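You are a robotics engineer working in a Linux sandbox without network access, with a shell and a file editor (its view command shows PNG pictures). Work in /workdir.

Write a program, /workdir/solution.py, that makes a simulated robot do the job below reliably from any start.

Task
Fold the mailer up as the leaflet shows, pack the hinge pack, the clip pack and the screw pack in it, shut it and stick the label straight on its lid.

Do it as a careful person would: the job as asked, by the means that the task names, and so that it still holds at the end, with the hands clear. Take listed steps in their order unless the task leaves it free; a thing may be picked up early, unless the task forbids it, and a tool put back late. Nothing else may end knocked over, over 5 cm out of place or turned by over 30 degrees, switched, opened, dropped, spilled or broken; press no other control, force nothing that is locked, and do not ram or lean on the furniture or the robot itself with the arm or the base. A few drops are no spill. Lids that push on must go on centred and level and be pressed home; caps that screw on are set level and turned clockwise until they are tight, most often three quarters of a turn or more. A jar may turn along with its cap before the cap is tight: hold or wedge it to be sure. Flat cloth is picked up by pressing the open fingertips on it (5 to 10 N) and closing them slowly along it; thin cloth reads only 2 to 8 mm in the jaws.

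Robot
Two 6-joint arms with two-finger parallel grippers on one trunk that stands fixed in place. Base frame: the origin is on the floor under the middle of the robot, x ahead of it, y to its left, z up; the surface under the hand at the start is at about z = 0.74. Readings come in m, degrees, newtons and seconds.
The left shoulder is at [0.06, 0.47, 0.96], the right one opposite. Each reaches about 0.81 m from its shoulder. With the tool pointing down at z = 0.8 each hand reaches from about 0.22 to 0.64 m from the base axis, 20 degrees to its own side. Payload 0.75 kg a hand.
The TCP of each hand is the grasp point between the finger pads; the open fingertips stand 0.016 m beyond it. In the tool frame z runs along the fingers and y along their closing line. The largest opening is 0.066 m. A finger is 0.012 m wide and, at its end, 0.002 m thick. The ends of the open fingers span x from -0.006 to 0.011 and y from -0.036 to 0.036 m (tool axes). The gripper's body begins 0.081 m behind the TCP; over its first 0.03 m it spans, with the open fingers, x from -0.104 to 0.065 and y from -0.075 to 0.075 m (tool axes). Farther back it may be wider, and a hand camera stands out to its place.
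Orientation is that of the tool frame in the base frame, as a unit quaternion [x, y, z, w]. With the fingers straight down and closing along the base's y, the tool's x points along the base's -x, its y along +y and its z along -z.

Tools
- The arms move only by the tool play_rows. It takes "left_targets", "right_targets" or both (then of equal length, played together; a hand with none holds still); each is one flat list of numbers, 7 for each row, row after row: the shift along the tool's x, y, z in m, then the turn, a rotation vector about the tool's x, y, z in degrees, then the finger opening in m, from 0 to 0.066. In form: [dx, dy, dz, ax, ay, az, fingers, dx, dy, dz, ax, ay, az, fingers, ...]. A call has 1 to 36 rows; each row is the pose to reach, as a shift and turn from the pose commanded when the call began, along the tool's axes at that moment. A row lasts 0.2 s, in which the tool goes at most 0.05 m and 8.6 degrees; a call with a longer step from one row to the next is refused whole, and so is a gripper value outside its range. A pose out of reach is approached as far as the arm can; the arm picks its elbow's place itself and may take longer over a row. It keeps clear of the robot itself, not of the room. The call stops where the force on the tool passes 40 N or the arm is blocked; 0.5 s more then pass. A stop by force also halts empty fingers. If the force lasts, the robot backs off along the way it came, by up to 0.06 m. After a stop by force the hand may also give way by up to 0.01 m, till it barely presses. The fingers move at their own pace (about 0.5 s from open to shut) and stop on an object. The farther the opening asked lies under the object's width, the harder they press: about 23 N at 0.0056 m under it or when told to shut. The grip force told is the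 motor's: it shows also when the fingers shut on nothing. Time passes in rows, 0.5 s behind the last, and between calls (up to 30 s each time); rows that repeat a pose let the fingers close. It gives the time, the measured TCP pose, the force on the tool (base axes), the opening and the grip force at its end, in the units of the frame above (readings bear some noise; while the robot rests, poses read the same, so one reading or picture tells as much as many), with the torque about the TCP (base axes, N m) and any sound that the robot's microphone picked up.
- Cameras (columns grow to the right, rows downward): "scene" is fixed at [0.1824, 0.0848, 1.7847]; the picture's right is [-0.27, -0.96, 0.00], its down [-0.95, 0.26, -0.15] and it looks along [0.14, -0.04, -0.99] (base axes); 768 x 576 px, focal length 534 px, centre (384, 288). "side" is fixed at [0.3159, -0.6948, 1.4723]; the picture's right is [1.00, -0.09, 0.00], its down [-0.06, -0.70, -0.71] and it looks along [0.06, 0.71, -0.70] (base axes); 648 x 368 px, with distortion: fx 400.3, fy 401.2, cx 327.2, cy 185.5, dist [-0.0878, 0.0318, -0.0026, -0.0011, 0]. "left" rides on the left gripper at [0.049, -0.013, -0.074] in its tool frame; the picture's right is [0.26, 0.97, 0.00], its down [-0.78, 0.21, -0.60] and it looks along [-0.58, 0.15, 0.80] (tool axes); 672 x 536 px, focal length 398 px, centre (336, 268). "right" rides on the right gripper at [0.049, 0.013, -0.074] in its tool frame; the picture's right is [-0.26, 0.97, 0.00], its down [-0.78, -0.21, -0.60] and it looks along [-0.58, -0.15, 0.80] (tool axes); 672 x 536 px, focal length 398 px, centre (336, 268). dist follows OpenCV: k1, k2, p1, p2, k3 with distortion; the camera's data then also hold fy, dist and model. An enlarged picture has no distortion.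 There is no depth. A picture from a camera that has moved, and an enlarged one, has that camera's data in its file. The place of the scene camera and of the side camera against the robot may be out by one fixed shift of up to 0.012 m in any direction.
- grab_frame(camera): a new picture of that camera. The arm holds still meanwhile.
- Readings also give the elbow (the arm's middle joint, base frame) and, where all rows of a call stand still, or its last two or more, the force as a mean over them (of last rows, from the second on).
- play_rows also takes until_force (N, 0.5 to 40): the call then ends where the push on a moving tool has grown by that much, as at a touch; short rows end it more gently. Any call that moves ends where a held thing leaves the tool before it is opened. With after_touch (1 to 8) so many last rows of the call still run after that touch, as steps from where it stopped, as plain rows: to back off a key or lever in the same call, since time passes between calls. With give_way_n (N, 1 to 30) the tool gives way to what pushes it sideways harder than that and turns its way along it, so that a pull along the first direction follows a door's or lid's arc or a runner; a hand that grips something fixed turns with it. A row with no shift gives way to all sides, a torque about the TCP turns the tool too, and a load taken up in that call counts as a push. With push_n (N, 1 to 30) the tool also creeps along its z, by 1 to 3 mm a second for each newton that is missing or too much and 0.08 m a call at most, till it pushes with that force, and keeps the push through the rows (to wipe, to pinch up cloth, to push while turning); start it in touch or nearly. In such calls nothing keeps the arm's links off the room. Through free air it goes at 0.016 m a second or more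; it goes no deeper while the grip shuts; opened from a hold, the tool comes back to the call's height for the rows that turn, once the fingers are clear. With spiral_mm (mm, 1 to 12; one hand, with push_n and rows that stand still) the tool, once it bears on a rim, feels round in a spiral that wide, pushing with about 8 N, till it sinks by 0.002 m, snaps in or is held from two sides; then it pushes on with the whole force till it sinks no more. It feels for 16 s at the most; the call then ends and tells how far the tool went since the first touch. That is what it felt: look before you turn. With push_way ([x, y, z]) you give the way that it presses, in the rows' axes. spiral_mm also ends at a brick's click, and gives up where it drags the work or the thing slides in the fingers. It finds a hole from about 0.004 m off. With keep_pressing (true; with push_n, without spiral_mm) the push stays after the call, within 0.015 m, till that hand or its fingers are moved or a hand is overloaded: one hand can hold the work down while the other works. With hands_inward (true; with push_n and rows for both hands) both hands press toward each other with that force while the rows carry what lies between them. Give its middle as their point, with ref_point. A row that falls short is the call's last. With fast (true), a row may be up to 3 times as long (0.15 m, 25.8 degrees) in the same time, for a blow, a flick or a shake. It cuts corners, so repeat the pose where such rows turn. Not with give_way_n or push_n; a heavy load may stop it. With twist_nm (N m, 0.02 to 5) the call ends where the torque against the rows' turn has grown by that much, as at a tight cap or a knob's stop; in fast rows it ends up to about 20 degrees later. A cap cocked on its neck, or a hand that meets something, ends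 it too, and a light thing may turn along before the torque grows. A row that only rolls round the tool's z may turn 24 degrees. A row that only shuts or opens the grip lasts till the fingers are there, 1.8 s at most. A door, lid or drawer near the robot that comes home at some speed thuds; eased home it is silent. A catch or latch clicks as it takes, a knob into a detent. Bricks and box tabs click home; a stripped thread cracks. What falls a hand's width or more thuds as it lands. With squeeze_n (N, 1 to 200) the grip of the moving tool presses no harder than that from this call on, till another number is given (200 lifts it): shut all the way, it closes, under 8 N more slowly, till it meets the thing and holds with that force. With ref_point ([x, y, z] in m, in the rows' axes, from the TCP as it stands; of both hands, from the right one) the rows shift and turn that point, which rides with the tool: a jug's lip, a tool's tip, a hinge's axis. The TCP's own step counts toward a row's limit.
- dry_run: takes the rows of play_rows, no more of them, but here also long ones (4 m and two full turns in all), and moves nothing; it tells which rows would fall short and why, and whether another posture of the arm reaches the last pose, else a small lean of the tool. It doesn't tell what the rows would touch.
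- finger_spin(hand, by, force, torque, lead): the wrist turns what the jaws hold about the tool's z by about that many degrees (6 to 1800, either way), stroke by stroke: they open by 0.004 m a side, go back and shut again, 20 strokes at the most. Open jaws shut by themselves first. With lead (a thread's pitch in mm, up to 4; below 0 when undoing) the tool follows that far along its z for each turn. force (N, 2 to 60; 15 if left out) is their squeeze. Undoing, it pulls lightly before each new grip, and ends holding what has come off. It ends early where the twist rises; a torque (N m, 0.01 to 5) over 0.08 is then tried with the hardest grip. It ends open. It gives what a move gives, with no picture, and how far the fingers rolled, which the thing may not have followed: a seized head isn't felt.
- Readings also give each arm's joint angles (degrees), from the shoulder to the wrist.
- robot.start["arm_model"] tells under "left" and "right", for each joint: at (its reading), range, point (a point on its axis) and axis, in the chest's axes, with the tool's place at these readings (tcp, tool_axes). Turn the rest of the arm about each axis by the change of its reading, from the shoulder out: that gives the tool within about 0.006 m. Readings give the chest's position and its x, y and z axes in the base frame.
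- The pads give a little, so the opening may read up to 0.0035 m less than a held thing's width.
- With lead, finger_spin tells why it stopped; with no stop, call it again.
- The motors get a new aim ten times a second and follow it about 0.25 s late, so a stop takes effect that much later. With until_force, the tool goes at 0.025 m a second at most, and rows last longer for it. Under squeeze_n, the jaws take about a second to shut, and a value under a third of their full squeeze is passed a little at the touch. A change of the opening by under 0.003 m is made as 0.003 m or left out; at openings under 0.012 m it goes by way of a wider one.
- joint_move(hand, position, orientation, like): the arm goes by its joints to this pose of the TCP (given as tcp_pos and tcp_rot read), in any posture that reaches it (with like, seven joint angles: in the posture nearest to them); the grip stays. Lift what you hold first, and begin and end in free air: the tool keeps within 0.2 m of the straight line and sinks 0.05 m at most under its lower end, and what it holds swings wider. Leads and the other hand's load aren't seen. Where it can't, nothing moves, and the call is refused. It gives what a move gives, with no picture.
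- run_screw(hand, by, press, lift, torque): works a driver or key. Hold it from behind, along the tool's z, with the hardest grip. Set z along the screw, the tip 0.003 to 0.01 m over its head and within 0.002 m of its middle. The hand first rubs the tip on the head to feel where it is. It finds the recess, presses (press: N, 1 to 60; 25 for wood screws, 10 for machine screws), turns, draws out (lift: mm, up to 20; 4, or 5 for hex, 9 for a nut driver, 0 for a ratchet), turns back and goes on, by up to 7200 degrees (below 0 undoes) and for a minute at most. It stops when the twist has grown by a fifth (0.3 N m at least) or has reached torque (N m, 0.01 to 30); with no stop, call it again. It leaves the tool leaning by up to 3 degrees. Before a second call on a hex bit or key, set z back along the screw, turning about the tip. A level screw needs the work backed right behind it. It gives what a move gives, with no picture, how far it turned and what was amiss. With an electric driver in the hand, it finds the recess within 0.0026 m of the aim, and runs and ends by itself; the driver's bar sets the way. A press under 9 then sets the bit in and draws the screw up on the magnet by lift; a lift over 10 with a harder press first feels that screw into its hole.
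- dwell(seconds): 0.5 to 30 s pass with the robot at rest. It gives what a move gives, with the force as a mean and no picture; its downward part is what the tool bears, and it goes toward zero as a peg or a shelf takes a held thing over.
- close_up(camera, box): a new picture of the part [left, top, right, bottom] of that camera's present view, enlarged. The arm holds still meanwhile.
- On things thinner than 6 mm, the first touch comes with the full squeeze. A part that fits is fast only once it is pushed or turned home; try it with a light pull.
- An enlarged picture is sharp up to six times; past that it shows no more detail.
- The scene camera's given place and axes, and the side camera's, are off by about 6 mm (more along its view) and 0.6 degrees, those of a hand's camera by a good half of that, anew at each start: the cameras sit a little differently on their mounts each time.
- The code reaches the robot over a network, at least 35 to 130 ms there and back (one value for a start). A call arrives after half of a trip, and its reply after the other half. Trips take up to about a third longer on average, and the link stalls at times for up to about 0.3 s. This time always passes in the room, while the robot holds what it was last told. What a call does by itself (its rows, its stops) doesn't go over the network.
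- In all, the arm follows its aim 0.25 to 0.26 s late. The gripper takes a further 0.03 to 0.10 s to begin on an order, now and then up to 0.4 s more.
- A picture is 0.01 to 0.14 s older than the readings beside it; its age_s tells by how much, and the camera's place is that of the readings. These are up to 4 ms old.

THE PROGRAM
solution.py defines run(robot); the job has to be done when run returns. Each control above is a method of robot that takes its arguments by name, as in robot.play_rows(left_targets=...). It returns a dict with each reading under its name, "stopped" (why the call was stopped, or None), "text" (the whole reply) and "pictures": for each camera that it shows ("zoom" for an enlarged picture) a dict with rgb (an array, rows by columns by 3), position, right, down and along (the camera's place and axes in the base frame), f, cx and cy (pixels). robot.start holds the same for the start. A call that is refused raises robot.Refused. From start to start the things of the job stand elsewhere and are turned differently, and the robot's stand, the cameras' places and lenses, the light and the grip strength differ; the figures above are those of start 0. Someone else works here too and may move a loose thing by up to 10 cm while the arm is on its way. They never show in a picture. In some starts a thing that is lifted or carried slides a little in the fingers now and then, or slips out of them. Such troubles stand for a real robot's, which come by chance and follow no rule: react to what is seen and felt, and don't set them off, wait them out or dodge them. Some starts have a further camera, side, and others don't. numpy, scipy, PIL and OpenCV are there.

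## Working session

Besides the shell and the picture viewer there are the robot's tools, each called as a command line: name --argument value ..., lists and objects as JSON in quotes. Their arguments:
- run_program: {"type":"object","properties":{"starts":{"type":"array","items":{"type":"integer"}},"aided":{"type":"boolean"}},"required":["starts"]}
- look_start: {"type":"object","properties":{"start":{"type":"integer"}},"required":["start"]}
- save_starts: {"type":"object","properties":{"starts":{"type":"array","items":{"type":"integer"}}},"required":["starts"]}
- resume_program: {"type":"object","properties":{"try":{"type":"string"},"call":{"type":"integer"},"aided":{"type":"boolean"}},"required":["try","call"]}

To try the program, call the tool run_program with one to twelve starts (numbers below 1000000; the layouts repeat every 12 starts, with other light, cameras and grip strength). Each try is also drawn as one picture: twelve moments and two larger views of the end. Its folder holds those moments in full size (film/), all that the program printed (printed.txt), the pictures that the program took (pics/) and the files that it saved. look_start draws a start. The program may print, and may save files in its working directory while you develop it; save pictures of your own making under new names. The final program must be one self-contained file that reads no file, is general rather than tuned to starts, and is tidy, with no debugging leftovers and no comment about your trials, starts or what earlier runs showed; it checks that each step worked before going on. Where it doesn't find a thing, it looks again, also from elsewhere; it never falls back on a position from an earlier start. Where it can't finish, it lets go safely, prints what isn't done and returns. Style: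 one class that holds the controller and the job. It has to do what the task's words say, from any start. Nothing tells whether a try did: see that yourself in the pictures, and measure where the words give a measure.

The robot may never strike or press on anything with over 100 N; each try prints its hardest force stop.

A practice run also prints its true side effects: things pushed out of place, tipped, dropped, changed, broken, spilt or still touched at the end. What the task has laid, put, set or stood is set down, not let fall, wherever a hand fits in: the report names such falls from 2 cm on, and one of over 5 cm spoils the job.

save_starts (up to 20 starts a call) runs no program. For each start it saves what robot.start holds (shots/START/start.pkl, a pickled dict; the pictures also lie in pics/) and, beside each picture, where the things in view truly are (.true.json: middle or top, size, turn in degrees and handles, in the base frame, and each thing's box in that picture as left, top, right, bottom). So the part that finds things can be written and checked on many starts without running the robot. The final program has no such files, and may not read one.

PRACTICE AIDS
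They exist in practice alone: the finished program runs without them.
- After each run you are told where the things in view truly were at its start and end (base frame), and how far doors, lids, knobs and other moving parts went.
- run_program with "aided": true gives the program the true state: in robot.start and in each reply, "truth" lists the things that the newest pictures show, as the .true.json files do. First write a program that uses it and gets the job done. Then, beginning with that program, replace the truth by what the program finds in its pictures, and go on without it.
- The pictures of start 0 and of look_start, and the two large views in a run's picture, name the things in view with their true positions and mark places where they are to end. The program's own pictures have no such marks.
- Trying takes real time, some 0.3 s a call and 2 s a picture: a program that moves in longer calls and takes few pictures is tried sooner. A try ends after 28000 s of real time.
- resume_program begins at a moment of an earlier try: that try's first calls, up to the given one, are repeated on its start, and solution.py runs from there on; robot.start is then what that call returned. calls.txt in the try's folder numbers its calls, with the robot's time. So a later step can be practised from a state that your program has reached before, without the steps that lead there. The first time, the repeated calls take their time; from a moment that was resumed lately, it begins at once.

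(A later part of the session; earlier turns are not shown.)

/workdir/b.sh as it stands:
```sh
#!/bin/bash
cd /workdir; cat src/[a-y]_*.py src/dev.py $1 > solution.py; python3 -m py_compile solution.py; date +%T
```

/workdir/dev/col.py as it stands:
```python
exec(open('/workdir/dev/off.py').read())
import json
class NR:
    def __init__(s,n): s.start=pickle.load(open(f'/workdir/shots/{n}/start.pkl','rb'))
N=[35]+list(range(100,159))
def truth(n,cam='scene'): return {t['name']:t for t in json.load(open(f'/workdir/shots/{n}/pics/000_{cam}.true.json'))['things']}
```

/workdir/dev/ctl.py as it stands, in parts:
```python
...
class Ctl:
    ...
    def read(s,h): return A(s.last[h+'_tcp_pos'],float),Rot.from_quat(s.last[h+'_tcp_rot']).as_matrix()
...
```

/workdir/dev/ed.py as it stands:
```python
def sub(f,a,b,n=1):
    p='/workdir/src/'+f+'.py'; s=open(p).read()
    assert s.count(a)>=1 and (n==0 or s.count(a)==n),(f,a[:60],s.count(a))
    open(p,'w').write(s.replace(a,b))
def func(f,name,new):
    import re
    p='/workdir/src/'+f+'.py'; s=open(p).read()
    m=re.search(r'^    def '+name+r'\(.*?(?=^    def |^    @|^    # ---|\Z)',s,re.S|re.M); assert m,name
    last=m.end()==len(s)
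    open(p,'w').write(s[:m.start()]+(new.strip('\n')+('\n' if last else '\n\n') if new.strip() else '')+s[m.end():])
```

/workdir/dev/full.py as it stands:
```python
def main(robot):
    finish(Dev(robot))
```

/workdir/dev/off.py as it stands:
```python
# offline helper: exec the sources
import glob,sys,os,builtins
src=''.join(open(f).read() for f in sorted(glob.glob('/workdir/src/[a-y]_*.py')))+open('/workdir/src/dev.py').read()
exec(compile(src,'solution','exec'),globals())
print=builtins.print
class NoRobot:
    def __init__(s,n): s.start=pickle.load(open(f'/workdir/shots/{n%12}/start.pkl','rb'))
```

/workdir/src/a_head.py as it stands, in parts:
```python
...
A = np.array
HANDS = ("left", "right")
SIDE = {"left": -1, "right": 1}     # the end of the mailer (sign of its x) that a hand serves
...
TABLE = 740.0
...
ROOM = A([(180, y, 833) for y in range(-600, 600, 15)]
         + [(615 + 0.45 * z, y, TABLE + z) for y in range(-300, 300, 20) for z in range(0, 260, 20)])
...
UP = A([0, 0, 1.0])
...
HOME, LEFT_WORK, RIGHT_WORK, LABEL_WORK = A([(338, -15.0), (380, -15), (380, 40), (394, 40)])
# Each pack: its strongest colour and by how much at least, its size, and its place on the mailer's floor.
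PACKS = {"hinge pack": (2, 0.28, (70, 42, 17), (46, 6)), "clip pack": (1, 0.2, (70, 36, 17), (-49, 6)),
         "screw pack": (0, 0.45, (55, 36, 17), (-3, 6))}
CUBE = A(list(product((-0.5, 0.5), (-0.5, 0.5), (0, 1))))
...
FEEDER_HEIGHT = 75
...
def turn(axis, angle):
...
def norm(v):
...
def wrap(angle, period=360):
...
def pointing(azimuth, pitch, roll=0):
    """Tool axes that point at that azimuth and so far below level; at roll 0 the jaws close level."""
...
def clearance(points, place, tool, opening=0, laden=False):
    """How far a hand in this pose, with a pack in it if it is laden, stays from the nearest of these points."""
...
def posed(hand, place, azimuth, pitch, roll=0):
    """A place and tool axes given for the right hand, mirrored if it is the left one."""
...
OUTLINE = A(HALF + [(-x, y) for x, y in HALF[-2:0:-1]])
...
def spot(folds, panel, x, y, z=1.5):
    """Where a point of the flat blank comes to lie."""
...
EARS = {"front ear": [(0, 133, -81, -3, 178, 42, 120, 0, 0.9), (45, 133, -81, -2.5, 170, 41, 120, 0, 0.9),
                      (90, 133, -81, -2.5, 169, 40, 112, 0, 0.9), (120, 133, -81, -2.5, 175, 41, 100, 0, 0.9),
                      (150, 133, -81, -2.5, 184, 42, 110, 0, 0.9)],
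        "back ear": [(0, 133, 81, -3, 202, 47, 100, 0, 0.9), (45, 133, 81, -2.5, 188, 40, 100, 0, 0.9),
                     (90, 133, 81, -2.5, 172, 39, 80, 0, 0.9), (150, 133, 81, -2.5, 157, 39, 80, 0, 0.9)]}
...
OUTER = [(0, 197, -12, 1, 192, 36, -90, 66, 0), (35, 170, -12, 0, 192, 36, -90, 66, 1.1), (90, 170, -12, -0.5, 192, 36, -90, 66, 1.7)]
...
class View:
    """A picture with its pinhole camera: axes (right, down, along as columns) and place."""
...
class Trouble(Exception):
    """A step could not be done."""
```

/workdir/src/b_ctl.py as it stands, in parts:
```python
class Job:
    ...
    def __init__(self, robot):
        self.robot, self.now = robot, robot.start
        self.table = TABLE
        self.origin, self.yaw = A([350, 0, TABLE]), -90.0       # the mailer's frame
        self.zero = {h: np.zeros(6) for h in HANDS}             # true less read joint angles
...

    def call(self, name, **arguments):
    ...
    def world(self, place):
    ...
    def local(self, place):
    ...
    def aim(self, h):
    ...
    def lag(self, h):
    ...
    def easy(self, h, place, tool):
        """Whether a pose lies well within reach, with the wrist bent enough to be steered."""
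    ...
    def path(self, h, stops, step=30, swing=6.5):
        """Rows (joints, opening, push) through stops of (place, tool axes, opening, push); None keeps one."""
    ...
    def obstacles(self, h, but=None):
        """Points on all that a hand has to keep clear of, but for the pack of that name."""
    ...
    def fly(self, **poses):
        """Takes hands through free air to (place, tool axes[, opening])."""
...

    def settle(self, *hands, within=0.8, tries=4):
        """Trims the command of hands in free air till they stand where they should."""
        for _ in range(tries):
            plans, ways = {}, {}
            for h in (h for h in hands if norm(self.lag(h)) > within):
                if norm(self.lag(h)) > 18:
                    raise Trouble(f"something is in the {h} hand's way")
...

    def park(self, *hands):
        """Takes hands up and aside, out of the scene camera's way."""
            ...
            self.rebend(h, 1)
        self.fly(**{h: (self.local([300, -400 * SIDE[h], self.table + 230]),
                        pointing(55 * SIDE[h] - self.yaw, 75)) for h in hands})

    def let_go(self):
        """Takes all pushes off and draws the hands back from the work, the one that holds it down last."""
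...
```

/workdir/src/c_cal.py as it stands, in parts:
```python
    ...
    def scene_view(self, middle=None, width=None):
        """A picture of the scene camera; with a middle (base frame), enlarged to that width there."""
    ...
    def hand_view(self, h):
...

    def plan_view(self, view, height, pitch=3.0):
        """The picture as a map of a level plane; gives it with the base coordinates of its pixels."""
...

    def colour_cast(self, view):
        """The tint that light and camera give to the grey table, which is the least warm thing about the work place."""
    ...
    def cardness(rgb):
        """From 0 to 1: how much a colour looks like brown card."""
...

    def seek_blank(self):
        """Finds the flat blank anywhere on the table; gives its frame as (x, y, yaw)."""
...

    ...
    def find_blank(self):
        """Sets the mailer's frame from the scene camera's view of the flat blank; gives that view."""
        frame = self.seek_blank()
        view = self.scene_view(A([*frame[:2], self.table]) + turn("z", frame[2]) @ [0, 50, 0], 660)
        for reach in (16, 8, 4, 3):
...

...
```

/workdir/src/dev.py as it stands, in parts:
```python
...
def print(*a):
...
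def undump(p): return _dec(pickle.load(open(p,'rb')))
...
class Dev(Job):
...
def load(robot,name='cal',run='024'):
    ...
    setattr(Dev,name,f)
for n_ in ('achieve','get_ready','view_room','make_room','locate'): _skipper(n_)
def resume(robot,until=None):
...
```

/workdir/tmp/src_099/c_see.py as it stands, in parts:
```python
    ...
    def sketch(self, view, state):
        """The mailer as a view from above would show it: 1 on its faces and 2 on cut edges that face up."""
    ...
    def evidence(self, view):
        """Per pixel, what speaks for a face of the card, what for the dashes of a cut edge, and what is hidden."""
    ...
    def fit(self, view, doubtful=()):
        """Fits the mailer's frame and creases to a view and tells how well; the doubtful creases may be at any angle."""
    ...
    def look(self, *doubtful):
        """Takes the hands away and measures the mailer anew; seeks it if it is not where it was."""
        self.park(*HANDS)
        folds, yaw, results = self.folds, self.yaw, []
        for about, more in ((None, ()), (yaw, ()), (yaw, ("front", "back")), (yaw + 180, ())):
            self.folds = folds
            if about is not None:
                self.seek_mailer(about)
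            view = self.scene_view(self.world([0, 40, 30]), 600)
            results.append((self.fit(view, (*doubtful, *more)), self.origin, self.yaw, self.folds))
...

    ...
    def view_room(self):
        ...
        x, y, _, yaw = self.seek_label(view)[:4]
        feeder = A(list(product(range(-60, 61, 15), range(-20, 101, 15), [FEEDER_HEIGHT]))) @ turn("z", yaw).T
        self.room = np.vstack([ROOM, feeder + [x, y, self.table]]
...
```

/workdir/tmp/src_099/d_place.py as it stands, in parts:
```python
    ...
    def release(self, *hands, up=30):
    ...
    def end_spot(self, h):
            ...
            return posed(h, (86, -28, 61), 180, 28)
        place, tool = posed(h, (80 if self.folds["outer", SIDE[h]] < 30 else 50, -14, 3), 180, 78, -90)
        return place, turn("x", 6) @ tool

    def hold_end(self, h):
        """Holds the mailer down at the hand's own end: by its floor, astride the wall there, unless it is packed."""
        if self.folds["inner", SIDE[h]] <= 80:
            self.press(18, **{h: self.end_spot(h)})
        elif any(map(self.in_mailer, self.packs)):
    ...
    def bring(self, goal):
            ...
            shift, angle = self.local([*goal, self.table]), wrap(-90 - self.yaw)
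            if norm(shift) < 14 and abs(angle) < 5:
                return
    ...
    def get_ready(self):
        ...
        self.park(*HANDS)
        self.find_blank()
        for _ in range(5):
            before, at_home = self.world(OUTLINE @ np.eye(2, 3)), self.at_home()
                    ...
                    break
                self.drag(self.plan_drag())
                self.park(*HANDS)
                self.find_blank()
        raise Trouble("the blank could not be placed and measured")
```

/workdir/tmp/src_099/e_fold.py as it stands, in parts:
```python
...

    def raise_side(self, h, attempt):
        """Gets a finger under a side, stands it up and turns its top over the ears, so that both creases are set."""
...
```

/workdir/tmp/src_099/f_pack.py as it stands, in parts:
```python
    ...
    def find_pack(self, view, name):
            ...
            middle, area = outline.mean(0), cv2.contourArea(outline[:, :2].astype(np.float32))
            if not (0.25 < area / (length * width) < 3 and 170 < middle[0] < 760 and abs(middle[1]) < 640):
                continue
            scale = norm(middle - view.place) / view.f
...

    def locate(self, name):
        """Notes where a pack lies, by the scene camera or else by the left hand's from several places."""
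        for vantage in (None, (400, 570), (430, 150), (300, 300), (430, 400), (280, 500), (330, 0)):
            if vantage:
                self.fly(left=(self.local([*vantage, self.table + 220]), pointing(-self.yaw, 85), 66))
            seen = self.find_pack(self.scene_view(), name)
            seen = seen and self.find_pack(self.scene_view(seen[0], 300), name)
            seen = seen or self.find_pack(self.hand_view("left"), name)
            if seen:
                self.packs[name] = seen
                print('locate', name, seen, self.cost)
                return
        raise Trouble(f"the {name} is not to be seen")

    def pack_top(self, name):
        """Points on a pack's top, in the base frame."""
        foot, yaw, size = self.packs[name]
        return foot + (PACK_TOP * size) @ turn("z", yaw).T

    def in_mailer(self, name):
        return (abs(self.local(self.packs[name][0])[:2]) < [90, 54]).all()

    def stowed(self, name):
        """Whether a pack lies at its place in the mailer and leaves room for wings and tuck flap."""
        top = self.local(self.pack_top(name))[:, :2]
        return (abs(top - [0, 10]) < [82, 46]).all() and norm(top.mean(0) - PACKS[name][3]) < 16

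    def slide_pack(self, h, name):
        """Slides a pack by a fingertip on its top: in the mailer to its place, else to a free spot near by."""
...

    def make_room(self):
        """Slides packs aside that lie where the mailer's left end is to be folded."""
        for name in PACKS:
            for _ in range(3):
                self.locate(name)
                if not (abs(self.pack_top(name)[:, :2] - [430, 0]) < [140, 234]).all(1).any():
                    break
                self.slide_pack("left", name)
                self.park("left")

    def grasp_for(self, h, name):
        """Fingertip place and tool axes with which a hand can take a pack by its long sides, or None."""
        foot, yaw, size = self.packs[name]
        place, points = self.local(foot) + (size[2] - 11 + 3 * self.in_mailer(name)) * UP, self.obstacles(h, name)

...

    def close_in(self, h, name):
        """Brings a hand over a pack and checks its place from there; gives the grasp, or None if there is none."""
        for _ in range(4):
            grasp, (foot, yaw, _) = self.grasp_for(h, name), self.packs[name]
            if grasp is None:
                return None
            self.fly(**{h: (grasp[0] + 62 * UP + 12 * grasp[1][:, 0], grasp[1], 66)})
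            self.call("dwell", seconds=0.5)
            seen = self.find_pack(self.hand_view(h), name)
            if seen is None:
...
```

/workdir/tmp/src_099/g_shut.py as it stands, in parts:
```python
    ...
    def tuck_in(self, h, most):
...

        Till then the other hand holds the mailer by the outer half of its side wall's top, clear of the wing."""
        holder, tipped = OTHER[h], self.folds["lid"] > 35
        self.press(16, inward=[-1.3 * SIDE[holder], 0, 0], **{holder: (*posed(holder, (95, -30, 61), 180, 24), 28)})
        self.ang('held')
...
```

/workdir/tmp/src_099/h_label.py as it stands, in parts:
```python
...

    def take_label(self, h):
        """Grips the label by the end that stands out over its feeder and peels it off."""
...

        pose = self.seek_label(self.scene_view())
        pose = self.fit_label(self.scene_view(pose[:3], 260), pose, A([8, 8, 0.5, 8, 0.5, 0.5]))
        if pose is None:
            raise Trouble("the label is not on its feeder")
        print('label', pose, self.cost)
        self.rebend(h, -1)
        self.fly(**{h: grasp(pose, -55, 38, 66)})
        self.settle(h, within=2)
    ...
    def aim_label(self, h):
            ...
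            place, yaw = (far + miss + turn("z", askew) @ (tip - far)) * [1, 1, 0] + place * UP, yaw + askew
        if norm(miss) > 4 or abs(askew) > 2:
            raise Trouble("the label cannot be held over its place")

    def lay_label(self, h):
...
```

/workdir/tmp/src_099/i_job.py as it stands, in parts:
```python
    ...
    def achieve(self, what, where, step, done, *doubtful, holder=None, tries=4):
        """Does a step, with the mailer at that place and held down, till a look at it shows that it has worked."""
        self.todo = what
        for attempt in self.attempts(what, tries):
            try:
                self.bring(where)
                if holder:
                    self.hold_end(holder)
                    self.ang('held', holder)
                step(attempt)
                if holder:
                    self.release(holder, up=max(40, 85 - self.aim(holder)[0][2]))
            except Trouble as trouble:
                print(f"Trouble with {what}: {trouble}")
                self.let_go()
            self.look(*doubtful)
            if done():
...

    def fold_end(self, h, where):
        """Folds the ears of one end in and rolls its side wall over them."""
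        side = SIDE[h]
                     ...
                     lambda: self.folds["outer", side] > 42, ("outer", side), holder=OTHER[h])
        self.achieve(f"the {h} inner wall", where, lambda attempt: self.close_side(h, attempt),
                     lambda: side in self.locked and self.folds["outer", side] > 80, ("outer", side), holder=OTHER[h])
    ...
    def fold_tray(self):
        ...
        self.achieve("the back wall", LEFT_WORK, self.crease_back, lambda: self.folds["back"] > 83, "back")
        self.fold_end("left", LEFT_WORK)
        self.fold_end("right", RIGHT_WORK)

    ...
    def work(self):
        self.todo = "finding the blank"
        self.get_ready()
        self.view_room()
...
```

View /workdir/tmp/a.png

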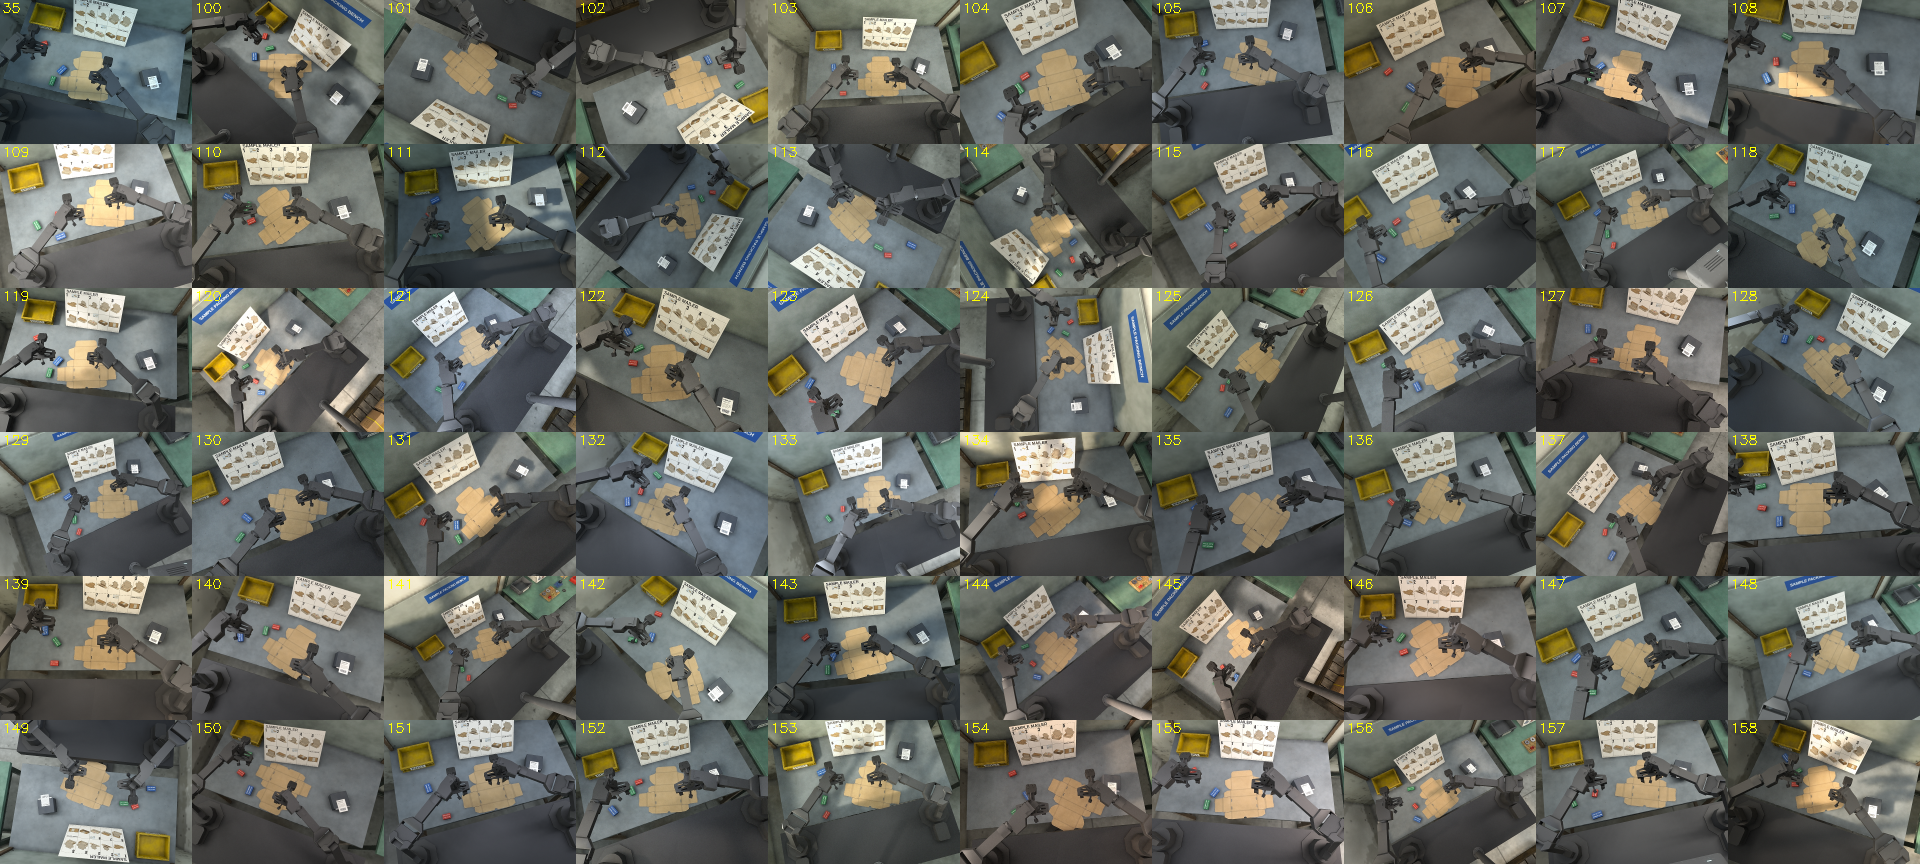

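```bash
cd /workdir && sed -i "s/        if t:$/        if t and 'box' in t:/" tmp/c4.py && python3 tmp/c4.py
```

```text
hinge pack 37 [(0.29, 137), (0.3, 109), (0.3, 152), (0.31, 101), (0.31, 104), (0.31, 107), (0.31, 125), (0.31, 133)] (0.33, 158)
   bg [(0.05, 146, 's'), (0.05, 148, 's'), (0.05, 152, 's'), (0.06, 104, 's'), (0.06, 117, 's'), (0.06, 133, 's'), (0.06, 143, 's'), (0.06, 153, 's'), (0.07, 35, 'l'), (0.07, 123, 's')]
clip pack 52 [(0.26, 109), (0.26, 130), (0.26, 133), (0.26, 147), (0.27, 106), (0.27, 121), (0.27, 123), (0.27, 129)] (0.29, 136)
   bg [(0.01, 154, 'l'), (0.01, 154, 's'), (0.01, 155, 's'), (0.01, 156, 'l'), (0.03, 119, 's'), (0.04, 130, 's'), (0.05, 106, 's'), (0.05, 152, 's'), (0.06, 103, 's'), (0.06, 135, 's')]
screw pack 40 [(0.56, 151), (0.57, 116), (0.58, 109), (0.58, 122), (0.58, 126), (0.58, 127), (0.58, 132), (0.58, 138)] (0.61, 121)
   bg [(0.21, 144, 'l'), (0.21, 158, 'l'), (0.22, 134, 'l'), (0.22, 134, 's'), (0.23, 35, 's'), (0.23, 120, 'l'), (0.23, 143, 's'), (0.24, 108, 's'), (0.24, 143, 'l'), (0.25, 111, 's')]
```

```bash
cd /workdir && python3 - <<'E'
import sys; sys.path.insert(0,'dev')
from ed import *
sub('a_head','(2, 0.28, (70, 42, 17)','(2, 0.18, (70, 42, 17)')
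sub('a_head','(1, 0.2, (70, 36, 17)','(1, 0.16, (70, 36, 17)')
sub('a_head','(0, 0.45, (55, 36, 17)','(0, 0.43, (55, 36, 17)')
sub('b_ctl','''        for _ in range(tries):
            plans, ways = {}, {}''','''        for most in (16, 10, 8, 8):
            plans, ways = {}, {}''')
sub('b_ctl','within=0.8, tries=4)','within=0.8)')
sub('b_ctl','if norm(self.lag(h)) > 18:','if norm(self.lag(h)) > most:')
sub('c_cal','''    def plan_view(self''','''    def looks(self, h, *vantages):
        """Views in which to seek a thing: the scene camera's, then also a hand's, with that hand over each vantage."""
        yield self.scene_view()
        for vantage in vantages:
            self.fly(**{h: (self.local([*vantage, self.table + 220]), pointing(-self.yaw, 85), 66)})
            yield self.scene_view()
            yield self.hand_view(h)

    def plan_view(self''')
func('c_cal','seek_blank','''
    def seek_blank(self, view):
        """Seeks the flat blank anywhere on the table; gives its frame as (x, y, yaw), or None."""
        colours, grid = self.plan_view(view, self.table + 3, 4.0)
        card = cv2.copyMakeBorder(self.cardness(colours).astype(np.float32) - 0.5, *[72] * 4, cv2.BORDER_CONSTANT, value=-0.5)
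        best = (-1,)
        for yaw in range(0, 360, 3):
            shape = np.zeros((145, 145), np.uint8)
            corners = (OUTLINE @ turn("z", yaw)[:2, :2].T / 4 + 72)[:, ::-1]
            cv2.fillPoly(shape, [np.round(corners * 16).astype(np.int32)], 1, shift=4)
            pattern = 2.0 * shape - cv2.dilate(shape, np.ones((9, 9), np.uint8))
            _, score, _, (j, i) = cv2.minMaxLoc(cv2.matchTemplate(card, pattern.astype(np.float32), cv2.TM_CCORR))
            best = max(best, (2 * score / abs(pattern).sum(), *grid[i, j], yaw))
        print('blank', np.round(best, 2))
        return A(best[1:]) if best[0] > 0.55 else None
''')
sub('c_cal','''        frame = self.seek_blank()
        view =''','''        self.park(*HANDS)
        frames = map(self.seek_blank, self.looks("left", (400, 570), (260, 200), (260, 0)))
        frame = next((frame for frame in frames if frame is not None), None)
        if frame is None:
            raise Trouble("the blank is not to be seen")
        self.park(*HANDS)
        view =''')
sub('b_ctl','''        self.fly(**{h: (self.local([300, -400 * SIDE[h], self.table + 230]),
                        pointing(55 * SIDE[h] - self.yaw, 75)) for h in hands})''','''        poses = {h: (self.local([300, -400 * SIDE[h], self.table + 230]), pointing(55 * SIDE[h] - self.yaw, 75)) for h in hands}
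        if self.adrift or any(norm(self.aim(h)[0] - place) > 1 for h, (place, _) in poses.items()):
            self.fly(**poses)''')
sub('d_place','''        self.park(*HANDS)
        self.find_blank()
        for _ in range(5):''','''        self.find_blank()
        for _ in range(5):''')
sub('d_place','''                self.drag(self.plan_drag())
                self.park(*HANDS)
                self.find_blank()''','''                self.venture(lambda: self.drag(self.plan_drag()))
                self.find_blank()''')
sub('b_ctl','''    def let_go(self):''','''    def venture(self, step):
        """Does a step; if it meets with trouble, says so and draws the hands back."""
        try:
            step()
        except Trouble as trouble:
            print(f"Trouble with {self.todo}: {trouble}")
            self.let_go()

    def let_go(self):''')
sub('i_job','''        self.todo = what
        for attempt in self.attempts(what, tries):
            try:
                self.bring(where)
                if holder:
                    self.hold_end(holder)
                    self.ang('held', holder)
                step(attempt)
                if holder:
                    self.release(holder, up=max(40, 85 - self.aim(holder)[0][2]))
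            except Trouble as trouble:
                print(f"Trouble with {what}: {trouble}")
                self.let_go()
            self.look(*doubtful)''','''        def held_step():
            self.bring(where)
            if holder:
                self.hold_end(holder)
                self.ang('held', holder)
            step(attempt)
            if holder:
                self.release(holder, up=max(40, 85 - self.aim(holder)[0][2]))

        self.todo = what
        for attempt in self.attempts(what, tries):
            self.venture(held_step)
            self.look(*doubtful)''')
sub('d_place','''        place, tool = posed(h, (80 if self.folds["outer", SIDE[h]] < 30 else 50, -14, 3), 180, 78, -90)
        return place, turn("x", 6) @ tool
''','''        return self.floor_spot(h)

    def floor_spot(self, h):
        flat = max(self.folds[name, SIDE[h]] for name in ("outer", *EARS)) < 30
        place, tool = posed(h, (80 if flat else 45, -14, 3), 180, 78, -90)
        return place, turn("x", 6) @ tool
''')
sub('d_place','''by its floor, astride the wall there, unless it is packed."""
        if self.folds["inner", SIDE[h]] <= 80:
            self.press(18, **{h: self.end_spot(h)})''','''by its floor, astride a rolled wall where there is room.

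        Once it is packed, it is held by that wall's top."""
        if self.folds["inner", SIDE[h]] <= 80 or abs(self.origin[1]) > 70:
            self.press(18, **{h: self.floor_spot(h)})''')
sub('d_place','if norm(shift) < 14 and abs(angle) < 5:','if norm(shift) < 14 and abs(angle) < 6.5:')
sub('g_shut','(95, -30, 61)','(90, -32, 61)')
sub('g_shut',"holds the mailer by the outer half of its side wall's top, clear of the wing.","holds the mailer by its side wall's top, in front of the wing.")
# room
sub('c_see','''        feeder = A(list(product(range(-60, 61, 15), range(-20, 101, 15), [FEEDER_HEIGHT]))) @ turn("z", yaw).T''',
 '''        feeder = A(list(product(range(-60, 61, 15), range(-20, 101, 15), [40, FEEDER_HEIGHT]))) @ turn("z", yaw).T''')
sub('e_fold','''    def raise_side(self''','''    def clear_of_feeder(self):
        """The nearest place for the mailer at which the right hand, low beside its end, keeps clear of the feeder."""
        place, tool = self.stroke("right", ("outer", 1), OUTER, 0)[:2]
        for where in RIGHT_WORK + np.outer(range(0, 81, 10), [0, 1]):
            if clearance((self.room - [*where, self.table]) @ turn("z", -90), place + [30, 0, 0], tool, 66) > 24:
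                break
        print('aside', where)
        return where

    def raise_side(self''')
sub('i_job','''    def fold_end(self, h, where):
        """Folds the ears of one end in and rolls its side wall over them."""''','''    def fold_end(self, h, where, then):
        """Folds the ears of one end in and raises its side wall; then, at the second place, rolls it over them."""''')
sub('i_job','inner wall", where,','inner wall", then,')
sub('i_job','''self.fold_end("left", LEFT_WORK)
        self.fold_end("right", RIGHT_WORK)''','''self.fold_end("left", LEFT_WORK, LEFT_WORK)
        self.fold_end("right", self.clear_of_feeder(), RIGHT_WORK)''')
sub('i_job','''        self.todo = "finding the blank"
''','')
sub('b_ctl','''        self.table = TABLE
''','''        self.todo = "placing the blank"                         # the step in hand
        self.table = TABLE
''')
# packs
sub('f_pack','''            if not (0.25 < area / (length * width) < 3 and 170 < middle[0] < 760 and abs(middle[1]) < 640):
                continue''','''            ahead = (middle - view.place) @ view.axes[:, 2] > 0
            if not (ahead and 0.25 < area / (length * width) < 3 and 170 < middle[0] < 760 and abs(middle[1]) < 640):
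                continue''')
func('f_pack','locate','''
    def locate(self, name):
        """Notes where a pack lies, by the scene camera or else by the left hand's from several places."""
        for view in self.looks("left", (400, 570), (430, 150), (300, 300), (430, 400), (280, 500), (330, 0)):
            seen = self.find_pack(view, name)
            if seen and not view.hand:
                seen = self.find_pack(self.scene_view(seen[0], 300), name)
            if seen:
                self.packs[name] = seen
                print('locate', name, seen, self.cost)
                return
        raise Trouble(f"the {name} is not to be seen")

    def still_there(self, h, name, place, tool):
        """Brings a hand over a place on a pack and measures the pack from there; tells whether it lay as expected."""
        foot, yaw, _ = self.packs[name]
        self.fly(**{h: (place + 62 * UP + 12 * tool[:, 0], tool, 66)})
        self.call("dwell", seconds=0.5)
        seen = self.find_pack(self.hand_view(h), name)
        if seen is None:
            raise Trouble(f"the {name} is not where it was")
        self.packs[name] = seen
        print('seen', name, seen, self.cost, seen[0] - foot)
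        return norm(seen[0] - foot) < 14 and abs(wrap(seen[1] - yaw, 180)) < 20
''')
func('f_pack','slide_pack','''
    def plan_slide(self, h, name):
        """Track and tool axes for a fingertip that slides a pack: in the mailer to its place, else to a free spot."""
        foot, _, size = self.packs[name]
        start, points = self.local(foot) + size * UP, self.obstacles(h, name)
        if self.in_mailer(name):
            tracks = [np.linspace(start, [*PACKS[name][3], start[2]], 3) + 3 * UP]
        else:
            tracks = [np.linspace(start, self.local([x, y, self.table + size[2]]), 5)
                      for x in range(320, 561, 20) for y in range(290, 471, 20)]
        track = min(tracks, key=lambda track: norm(track[-1] - start) + 4 * sum(
            max(0, 65 - norm(points - place).min()) for place in track[1:]))
        tools = [pointing(azimuth - self.yaw, pitch, 180) for pitch in (78, 62) for azimuth in (-35, 0, -70, 35, -105)]
        return track, max(tools, key=lambda tool: min(
            min(20, clearance(points, place, tool)) - 30 * (not self.easy(h, place, tool)) for place in track))

    def slide_pack(self, h, name):
        track, tool = self.plan_slide(h, name)
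        if not self.in_mailer(name) and not self.still_there(h, name, track[0] - 10 * UP, tool):
            raise Trouble(f"the {name} has been moved")
        print('slide', name, self.world(track[0]), self.world(track[-1]))
        self.drag({h: self.plan_slide(h, name)}, 6)
''')
func('f_pack','make_room','''
    def make_room(self):
        """Slides packs aside that lie where the mailer's left end is to be folded."""
        self.todo = "making room"
        for name in PACKS:
            self.locate(name)
        for name in PACKS:
            for _ in range(5):
                if not (abs(self.pack_top(name)[:, :2] - [430, 0]) < [140, 234]).all(1).any():
                    break
                self.venture(lambda: self.slide_pack("left", name))
                self.park("left")
                self.locate(name)
''')
func('f_pack','close_in','''
    def close_in(self, h, name):
        """Brings a hand over a pack and checks its place from there; gives the grasp, or None if there is none."""
        for _ in range(4):
            grasp = self.grasp_for(h, name)
            if grasp is None or self.still_there(h, name, *grasp):
                return self.grasp_for(h, name)
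        raise Trouble(f"the {name} keeps moving")
''')
# label
sub('h_label','''    def take_label(self, h):''','''    def label_on_feeder(self, view):
        pose = self.seek_label(view)
        return self.fit_label(view if view.hand else self.scene_view(pose[:3], 260), pose, A([8, 8, 0.5, 8, 0.5, 0.5]))

    def take_label(self, h):''')
sub('h_label','''        pose = self.seek_label(self.scene_view())
        pose = self.fit_label(self.scene_view(pose[:3], 260), pose, A([8, 8, 0.5, 8, 0.5, 0.5]))
''','''        poses = map(self.label_on_feeder, self.looks(h, (400, -570), (300, -360)))
        pose = next((pose for pose in poses if pose is not None), None)
''')
sub('h_label','''            if pose is None:
                raise Trouble("the label is not in the fingers")
''','''            if pose is None:
                if self.label_on_feeder(self.scene_view()) is not None:
                    raise Trouble("the label has stayed on its feeder")
                continue
''')
sub('h_label','''        if norm(miss) > 4 or abs(askew) > 2:
            raise Trouble("the label cannot be held over its place")
''','')
E
grep -n 'tries=' src/*.py; ./b.sh dev/full.py; cat > tmp/c5.py <<'E'
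exec(open('/workdir/dev/col.py').read())
j=Job(NR(35)); f='/workdir/runs/099_start35/pics/004_scene'; d=json.load(open(f+'.json')); d['rgb']=cv2.imread(f+'.png')[:,:,::-1]
print(j.cast, j.seek_blank(View(d,j.cast['scene'])))
for f in sorted(glob.glob('/workdir/runs/099_start*/ck_raising_the_lid0.pkl')):
    j=Dev(None,load=f); r=j.room[len(ROOM):len(ROOM)+81]; j.room=np.vstack([j.room,r-[0,0,35]]); j.clear_of_feeder()
E
python3 tmp/c5.py
```

```text
src/i_job.py:3:    def achieve(self, what, where, step, done, *doubtful, holder=None, tries=4):
src/i_job.py:46:        self.achieve(f"the {name}", RIGHT_WORK, lambda _: self.stow("left", name), done, tries=6)
17:00:30
blank [  0.95 336.    16.   279.  ]
{'scene': array([0.83, 1.03, 1.14], dtype=float32), 'left': array([0.96, 1.03, 1.01], dtype=float32), 'right': array([0.93, 1.03, 1.04], dtype=float32)} [336.  16. 279.]
aside [380.  70.]
aside [380.  80.]
aside [380. 100.]
aside [380.  40.]
aside [380.  40.]
aside [380.  60.]
aside [380.  40.]
aside [380. 110.]
aside [380.  40.]
```

```bash
cd /workdir && cat > tmp/c6.py <<'E'
exec(open('/workdir/dev/col.py').read())
from multiprocessing import Pool
def one(f):
    run=os.path.dirname(f); g=undump(f); j=Dev(None,load=run+'/ck_raising_the_lid0.pkl'); v=g['view']; cam=v.hand or 'scene'
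    p=run+f'/pics/000_{cam}'; d=json.load(open(p+'.json')); d['rgb']=cv2.imread(p+'.png')[:,:,::-1]; cast=j.colour_cast(View(d))
    j.hidden=lambda view:g['hid']; R=[]
    for c in (1,cast):
        v.soft=cv2.GaussianBlur(v.rgb.astype(np.float32),(0,0),0.7)/c
        j.origin,j.yaw,j.folds=g['origin'],g['yaw'],dict(g['folds']); j.locked={m for m in (-1,1) if j.folds['inner',m]>85 and ('outer',m) not in g['doubt']}
        q=Job.fit(j,v,g['doubt']); R.append((q,j.origin[:2],j.yaw,j.folds))
    (q0,o0,y0,f0),(q1,o1,y1,f1)=R; k=max(f0,key=lambda k:abs(f0[k]-f1[k]))
    return f.split('runs/')[1],q0,q1,norm(o0-o1),abs(y0-y1),k,f0[k],f1[k]
F=sorted(glob.glob('/workdir/runs/099_start2[4579]/g*.pkl')+glob.glob('/workdir/runs/099_start3[013]/g*.pkl'))[::2]
with Pool(2) as p: R=p.map(one,F)
print(len(R),np.mean([r[1] for r in R]),np.mean([r[2] for r in R]))
for r in R:
    if abs(r[1]-r[2])>.04 or r[3]>1 or abs(r[6]-r[7])>4: print(r[0],*np.round(r[1:5],2),r[5],round(r[6]),round(r[7]))
E
time python3 tmp/c6.py
```

```text
114 0.9301376689585209 0.9282500990153354
099_start24/g011_look.pkl 0.91 0.91 0.02 0.01 ('inner', -1) 127 90
099_start24/g013_look.pkl 0.85 0.92 0.46 0.11 back 87 87
099_start25/g003_look.pkl 0.96 0.91 0.18 0.01 back 44 44
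099_start27/g010_look.pkl 0.85 0.93 0.3 0.05 ('outer', 1) 46 46
099_start27/g026_look.pkl 0.95 0.96 0.23 0.01 lid 59 52
099_start30/g007_look.pkl 0.89 0.63 4.65 0.09 ('outer', -1) 95 83
099_start30/g009_look.pkl 0.97 0.95 1.31 0.32 back 87 88
099_start30/g011_look.pkl 0.94 0.8 2.04 0.1 ('top', 1) 128 90
099_start30/g013_look.pkl 0.94 0.95 2.91 0.07 back 88 90
099_start30/g015_look.pkl 0.93 0.96 2.74 0.08 back 88 90
099_start30/g017_look.pkl 0.95 0.94 2.75 0.12 back 88 90
099_start30/g021_look.pkl 0.98 0.96 3.02 0.06 ('wing', 1) 104 86
099_start30/g025_look.pkl 0.99 0.98 2.85 0.06 back 90 92
099_start30/g027_look.pkl 0.99 0.94 1.19 0.01 back 89 90
099_start30/g031_look.pkl 0.94 0.97 2.7 0.05 tuck 46 50
099_start30/g033_look.pkl 0.94 0.97 2.69 0.02 back 90 91
099_start33/g020_look.pkl 0.98 0.98 0.04 0.01 ('wing', -1) 106 88
real	1m39.658s
user	3m7.377s
sys	0m3.065s
```

```bash
cd /workdir && cat > tmp/c7.py <<'E'
exec(open('/workdir/dev/col.py').read())
rows=[]
for f in sys.argv[1:]:
    f=glob.glob('/workdir/runs/'+f+'*.pkl')[0]
    run=os.path.dirname(f); g=undump(f); j=Dev(None,load=run+'/ck_raising_the_lid0.pkl'); v=g['view']; cam=v.hand or 'scene'
    p=run+f'/pics/000_{cam}'; d=json.load(open(p+'.json')); d['rgb']=cv2.imread(p+'.png')[:,:,::-1]; cast=j.colour_cast(View(d))
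    j.hidden=lambda view:g['hid']; T=[]
    for c in (1,cast):
        v.soft=cv2.GaussianBlur(v.rgb.astype(np.float32),(0,0),0.7)/c
        j.origin,j.yaw,j.folds=g['origin'],g['yaw'],dict(g['folds']); j.locked={m for m in (-1,1) if j.folds['inner',m]>85 and ('outer',m) not in g['doubt']}
        q=Job.fit(j,v,g['doubt']); sk=j.sketch(v,{'x':j.origin[0],'y':j.origin[1],'yaw':j.yaw,**j.folds})
        im=v.rgb[:,:,::-1].copy(); cv2.drawContours(im,cv2.findContours(np.uint8(sk>0),0,1)[0],-1,(255,255,0),1); T.append(im); print(c,q,j.origin,j.yaw)
    face=j.evidence(v)[0]; T.append(np.uint8(np.dstack([face*255+128]*3).clip(0,255)))
    ys,xs=np.nonzero(sk); c=int(xs.mean()),int(ys.mean()); rows.append(np.hstack([cv2.resize(t[max(0,c[1]-160):c[1]+160,max(0,c[0]-200):c[0]+200],(600,480)) for t in T]))
cv2.imwrite('/workdir/tmp/a.png',np.vstack(rows))
E
python3 tmp/c7.py 099_start30/g007 099_start30/g025
```

```text
1 0.894927536231884 [378.7  -21.6  739.46] -85.17728691287276
[0.93 1.03 1.04] 0.6268656716417911 [383.35 -21.37 739.46] -85.26611189786021
1 0.9882352941176471 [381.91  44.31 739.46] -92.5515307344107
[0.93 1.03 1.04] 0.9803370786516854 [384.76  44.2  739.46] -92.4925232850435
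```

View /workdir/tmp/a.png

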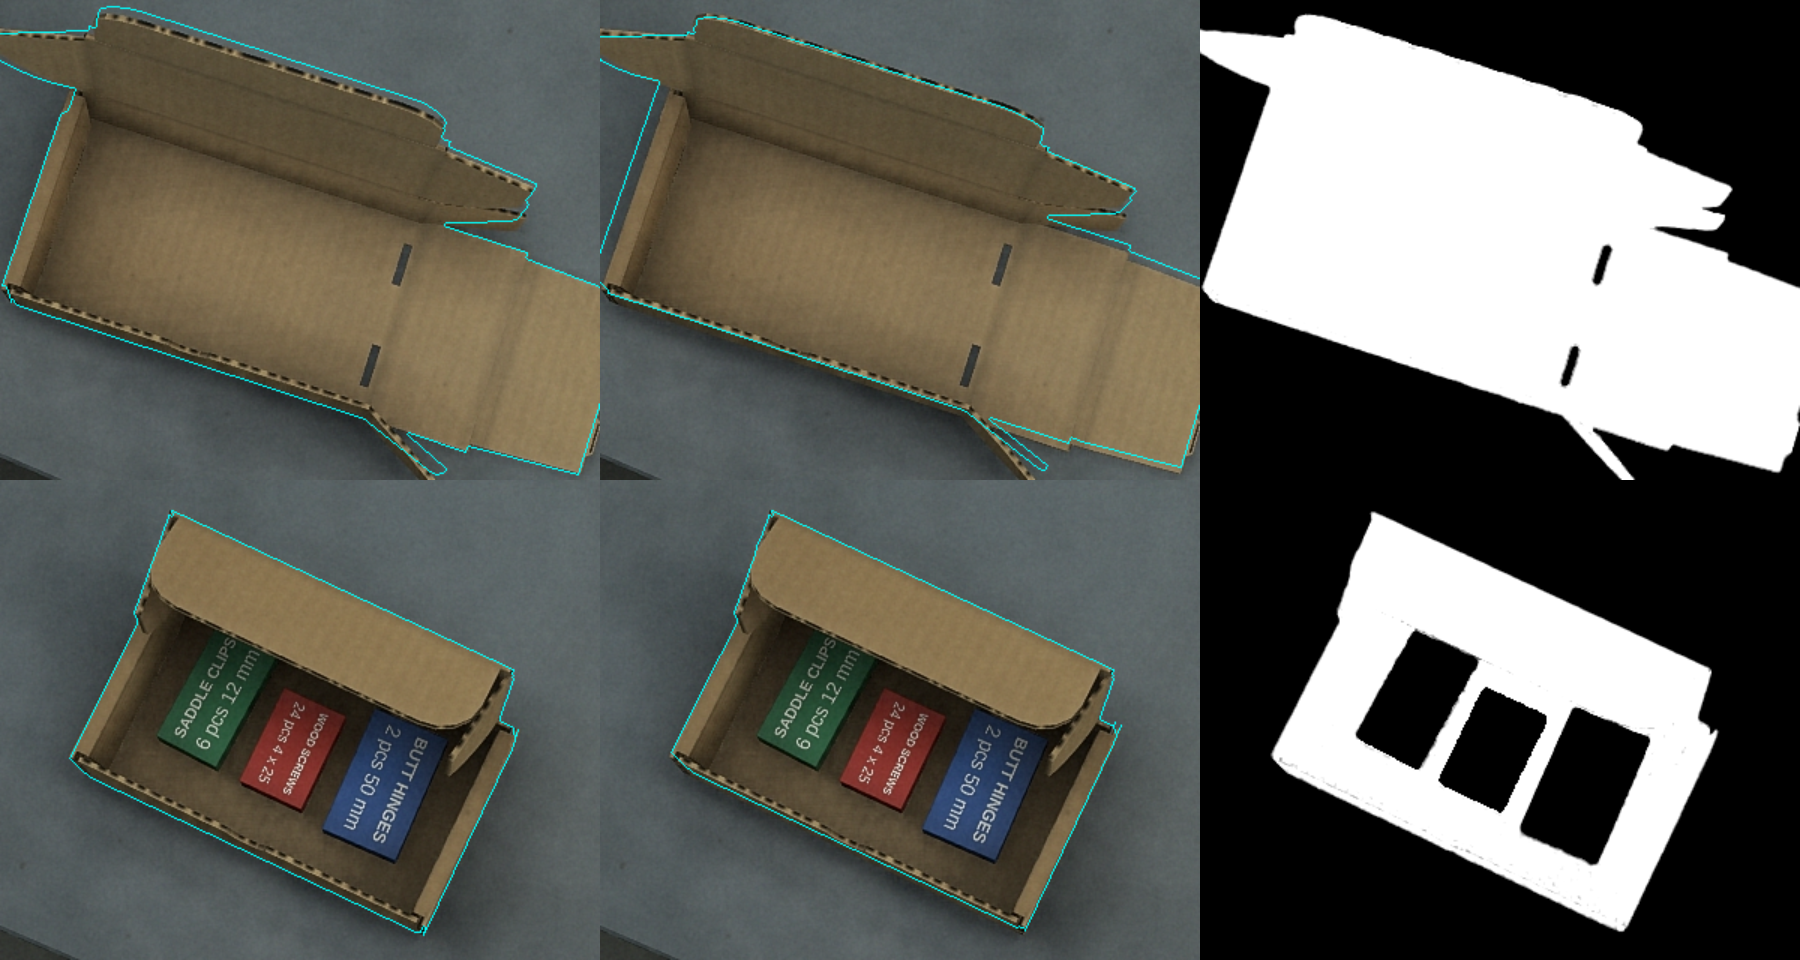

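```bash
cd /workdir && cat dev/vfit.py; ls -d runs/09[0-8]_* runs/089_* | while read d; do echo -n "$d:$(ls $d/g*.pkl 2>/dev/null | wc -l) "; done
```

```text
# usage: vfit.py glob  -- refit gallery pictures
exec(open('/workdir/dev/geo.py').read())
import glob,time
def overlay(j,v,crop=True):
    st={**j.folds,'x':j.origin[0],'y':j.origin[1],'yaw':j.yaw}; im=j.sketch(v,st); o=v.rgb[:,:,::-1].copy()
    e=cv2.morphologyEx((im>0).astype(np.uint8),cv2.MORPH_GRADIENT,np.ones((2,2),np.uint8))>0
    o[e]=(o[e]*.3+A([0,180,0])).astype(np.uint8); o[im==2]=(o[im==2]*.6+A([100,0,100])).astype(np.uint8); return o
J.hidden=lambda v: d['hid'] if 'hid' in d else np.zeros(v.rgb.shape[:2],np.uint8)
if __name__=='__main__':
  ims=[]
  for f in [f for g in sys.argv[1:] for f in sorted(glob.glob('/workdir/runs/'+g))]:
    d=undump(f); J.origin,J.yaw,J.folds,J.table=d['origin'],d['yaw'],dict(d['folds']),d['table']; t=time.time()
    q=J.fit(d['view'],d.get('doubt',('back',)))
    m=d['T']['mailer']
    print(f[14:],f'{time.time()-t:.1f}s q={q:.3f}',(J.origin-1000*A(m['centre']))[:2].round(1),round(J.yaw-m['yaw'],1),' '.join(f"{nm(k)}={a:.0f}({d['true'].get(k,np.nan):.0f})" for k,a in J.folds.items() if abs(a)>.9 or abs(d['true'].get(k,0))>1.5))
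    ims.append(cv2.resize(overlay(J,d['view']),(640,480),interpolation=cv2.INTER_AREA))
  sheet(ims[-4:],2)
runs/089_start0:32 runs/089_start11:16 runs/089_start4:20 runs/090_start11:0 runs/091_start0:3 runs/091_start1:14 runs/091_start11:22 runs/091_start2:14 runs/091_start3:31 runs/091_start4:6 runs/092_start0:0 runs/093_start0:1 runs/094_start10:27 runs/094_start5:0 runs/094_start6:38 runs/094_start7:33 runs/094_start8:11 runs/094_start9:35 runs/095_start9:10 runs/096_start8:7 runs/097_start8:0 runs/098_start8:2 
```

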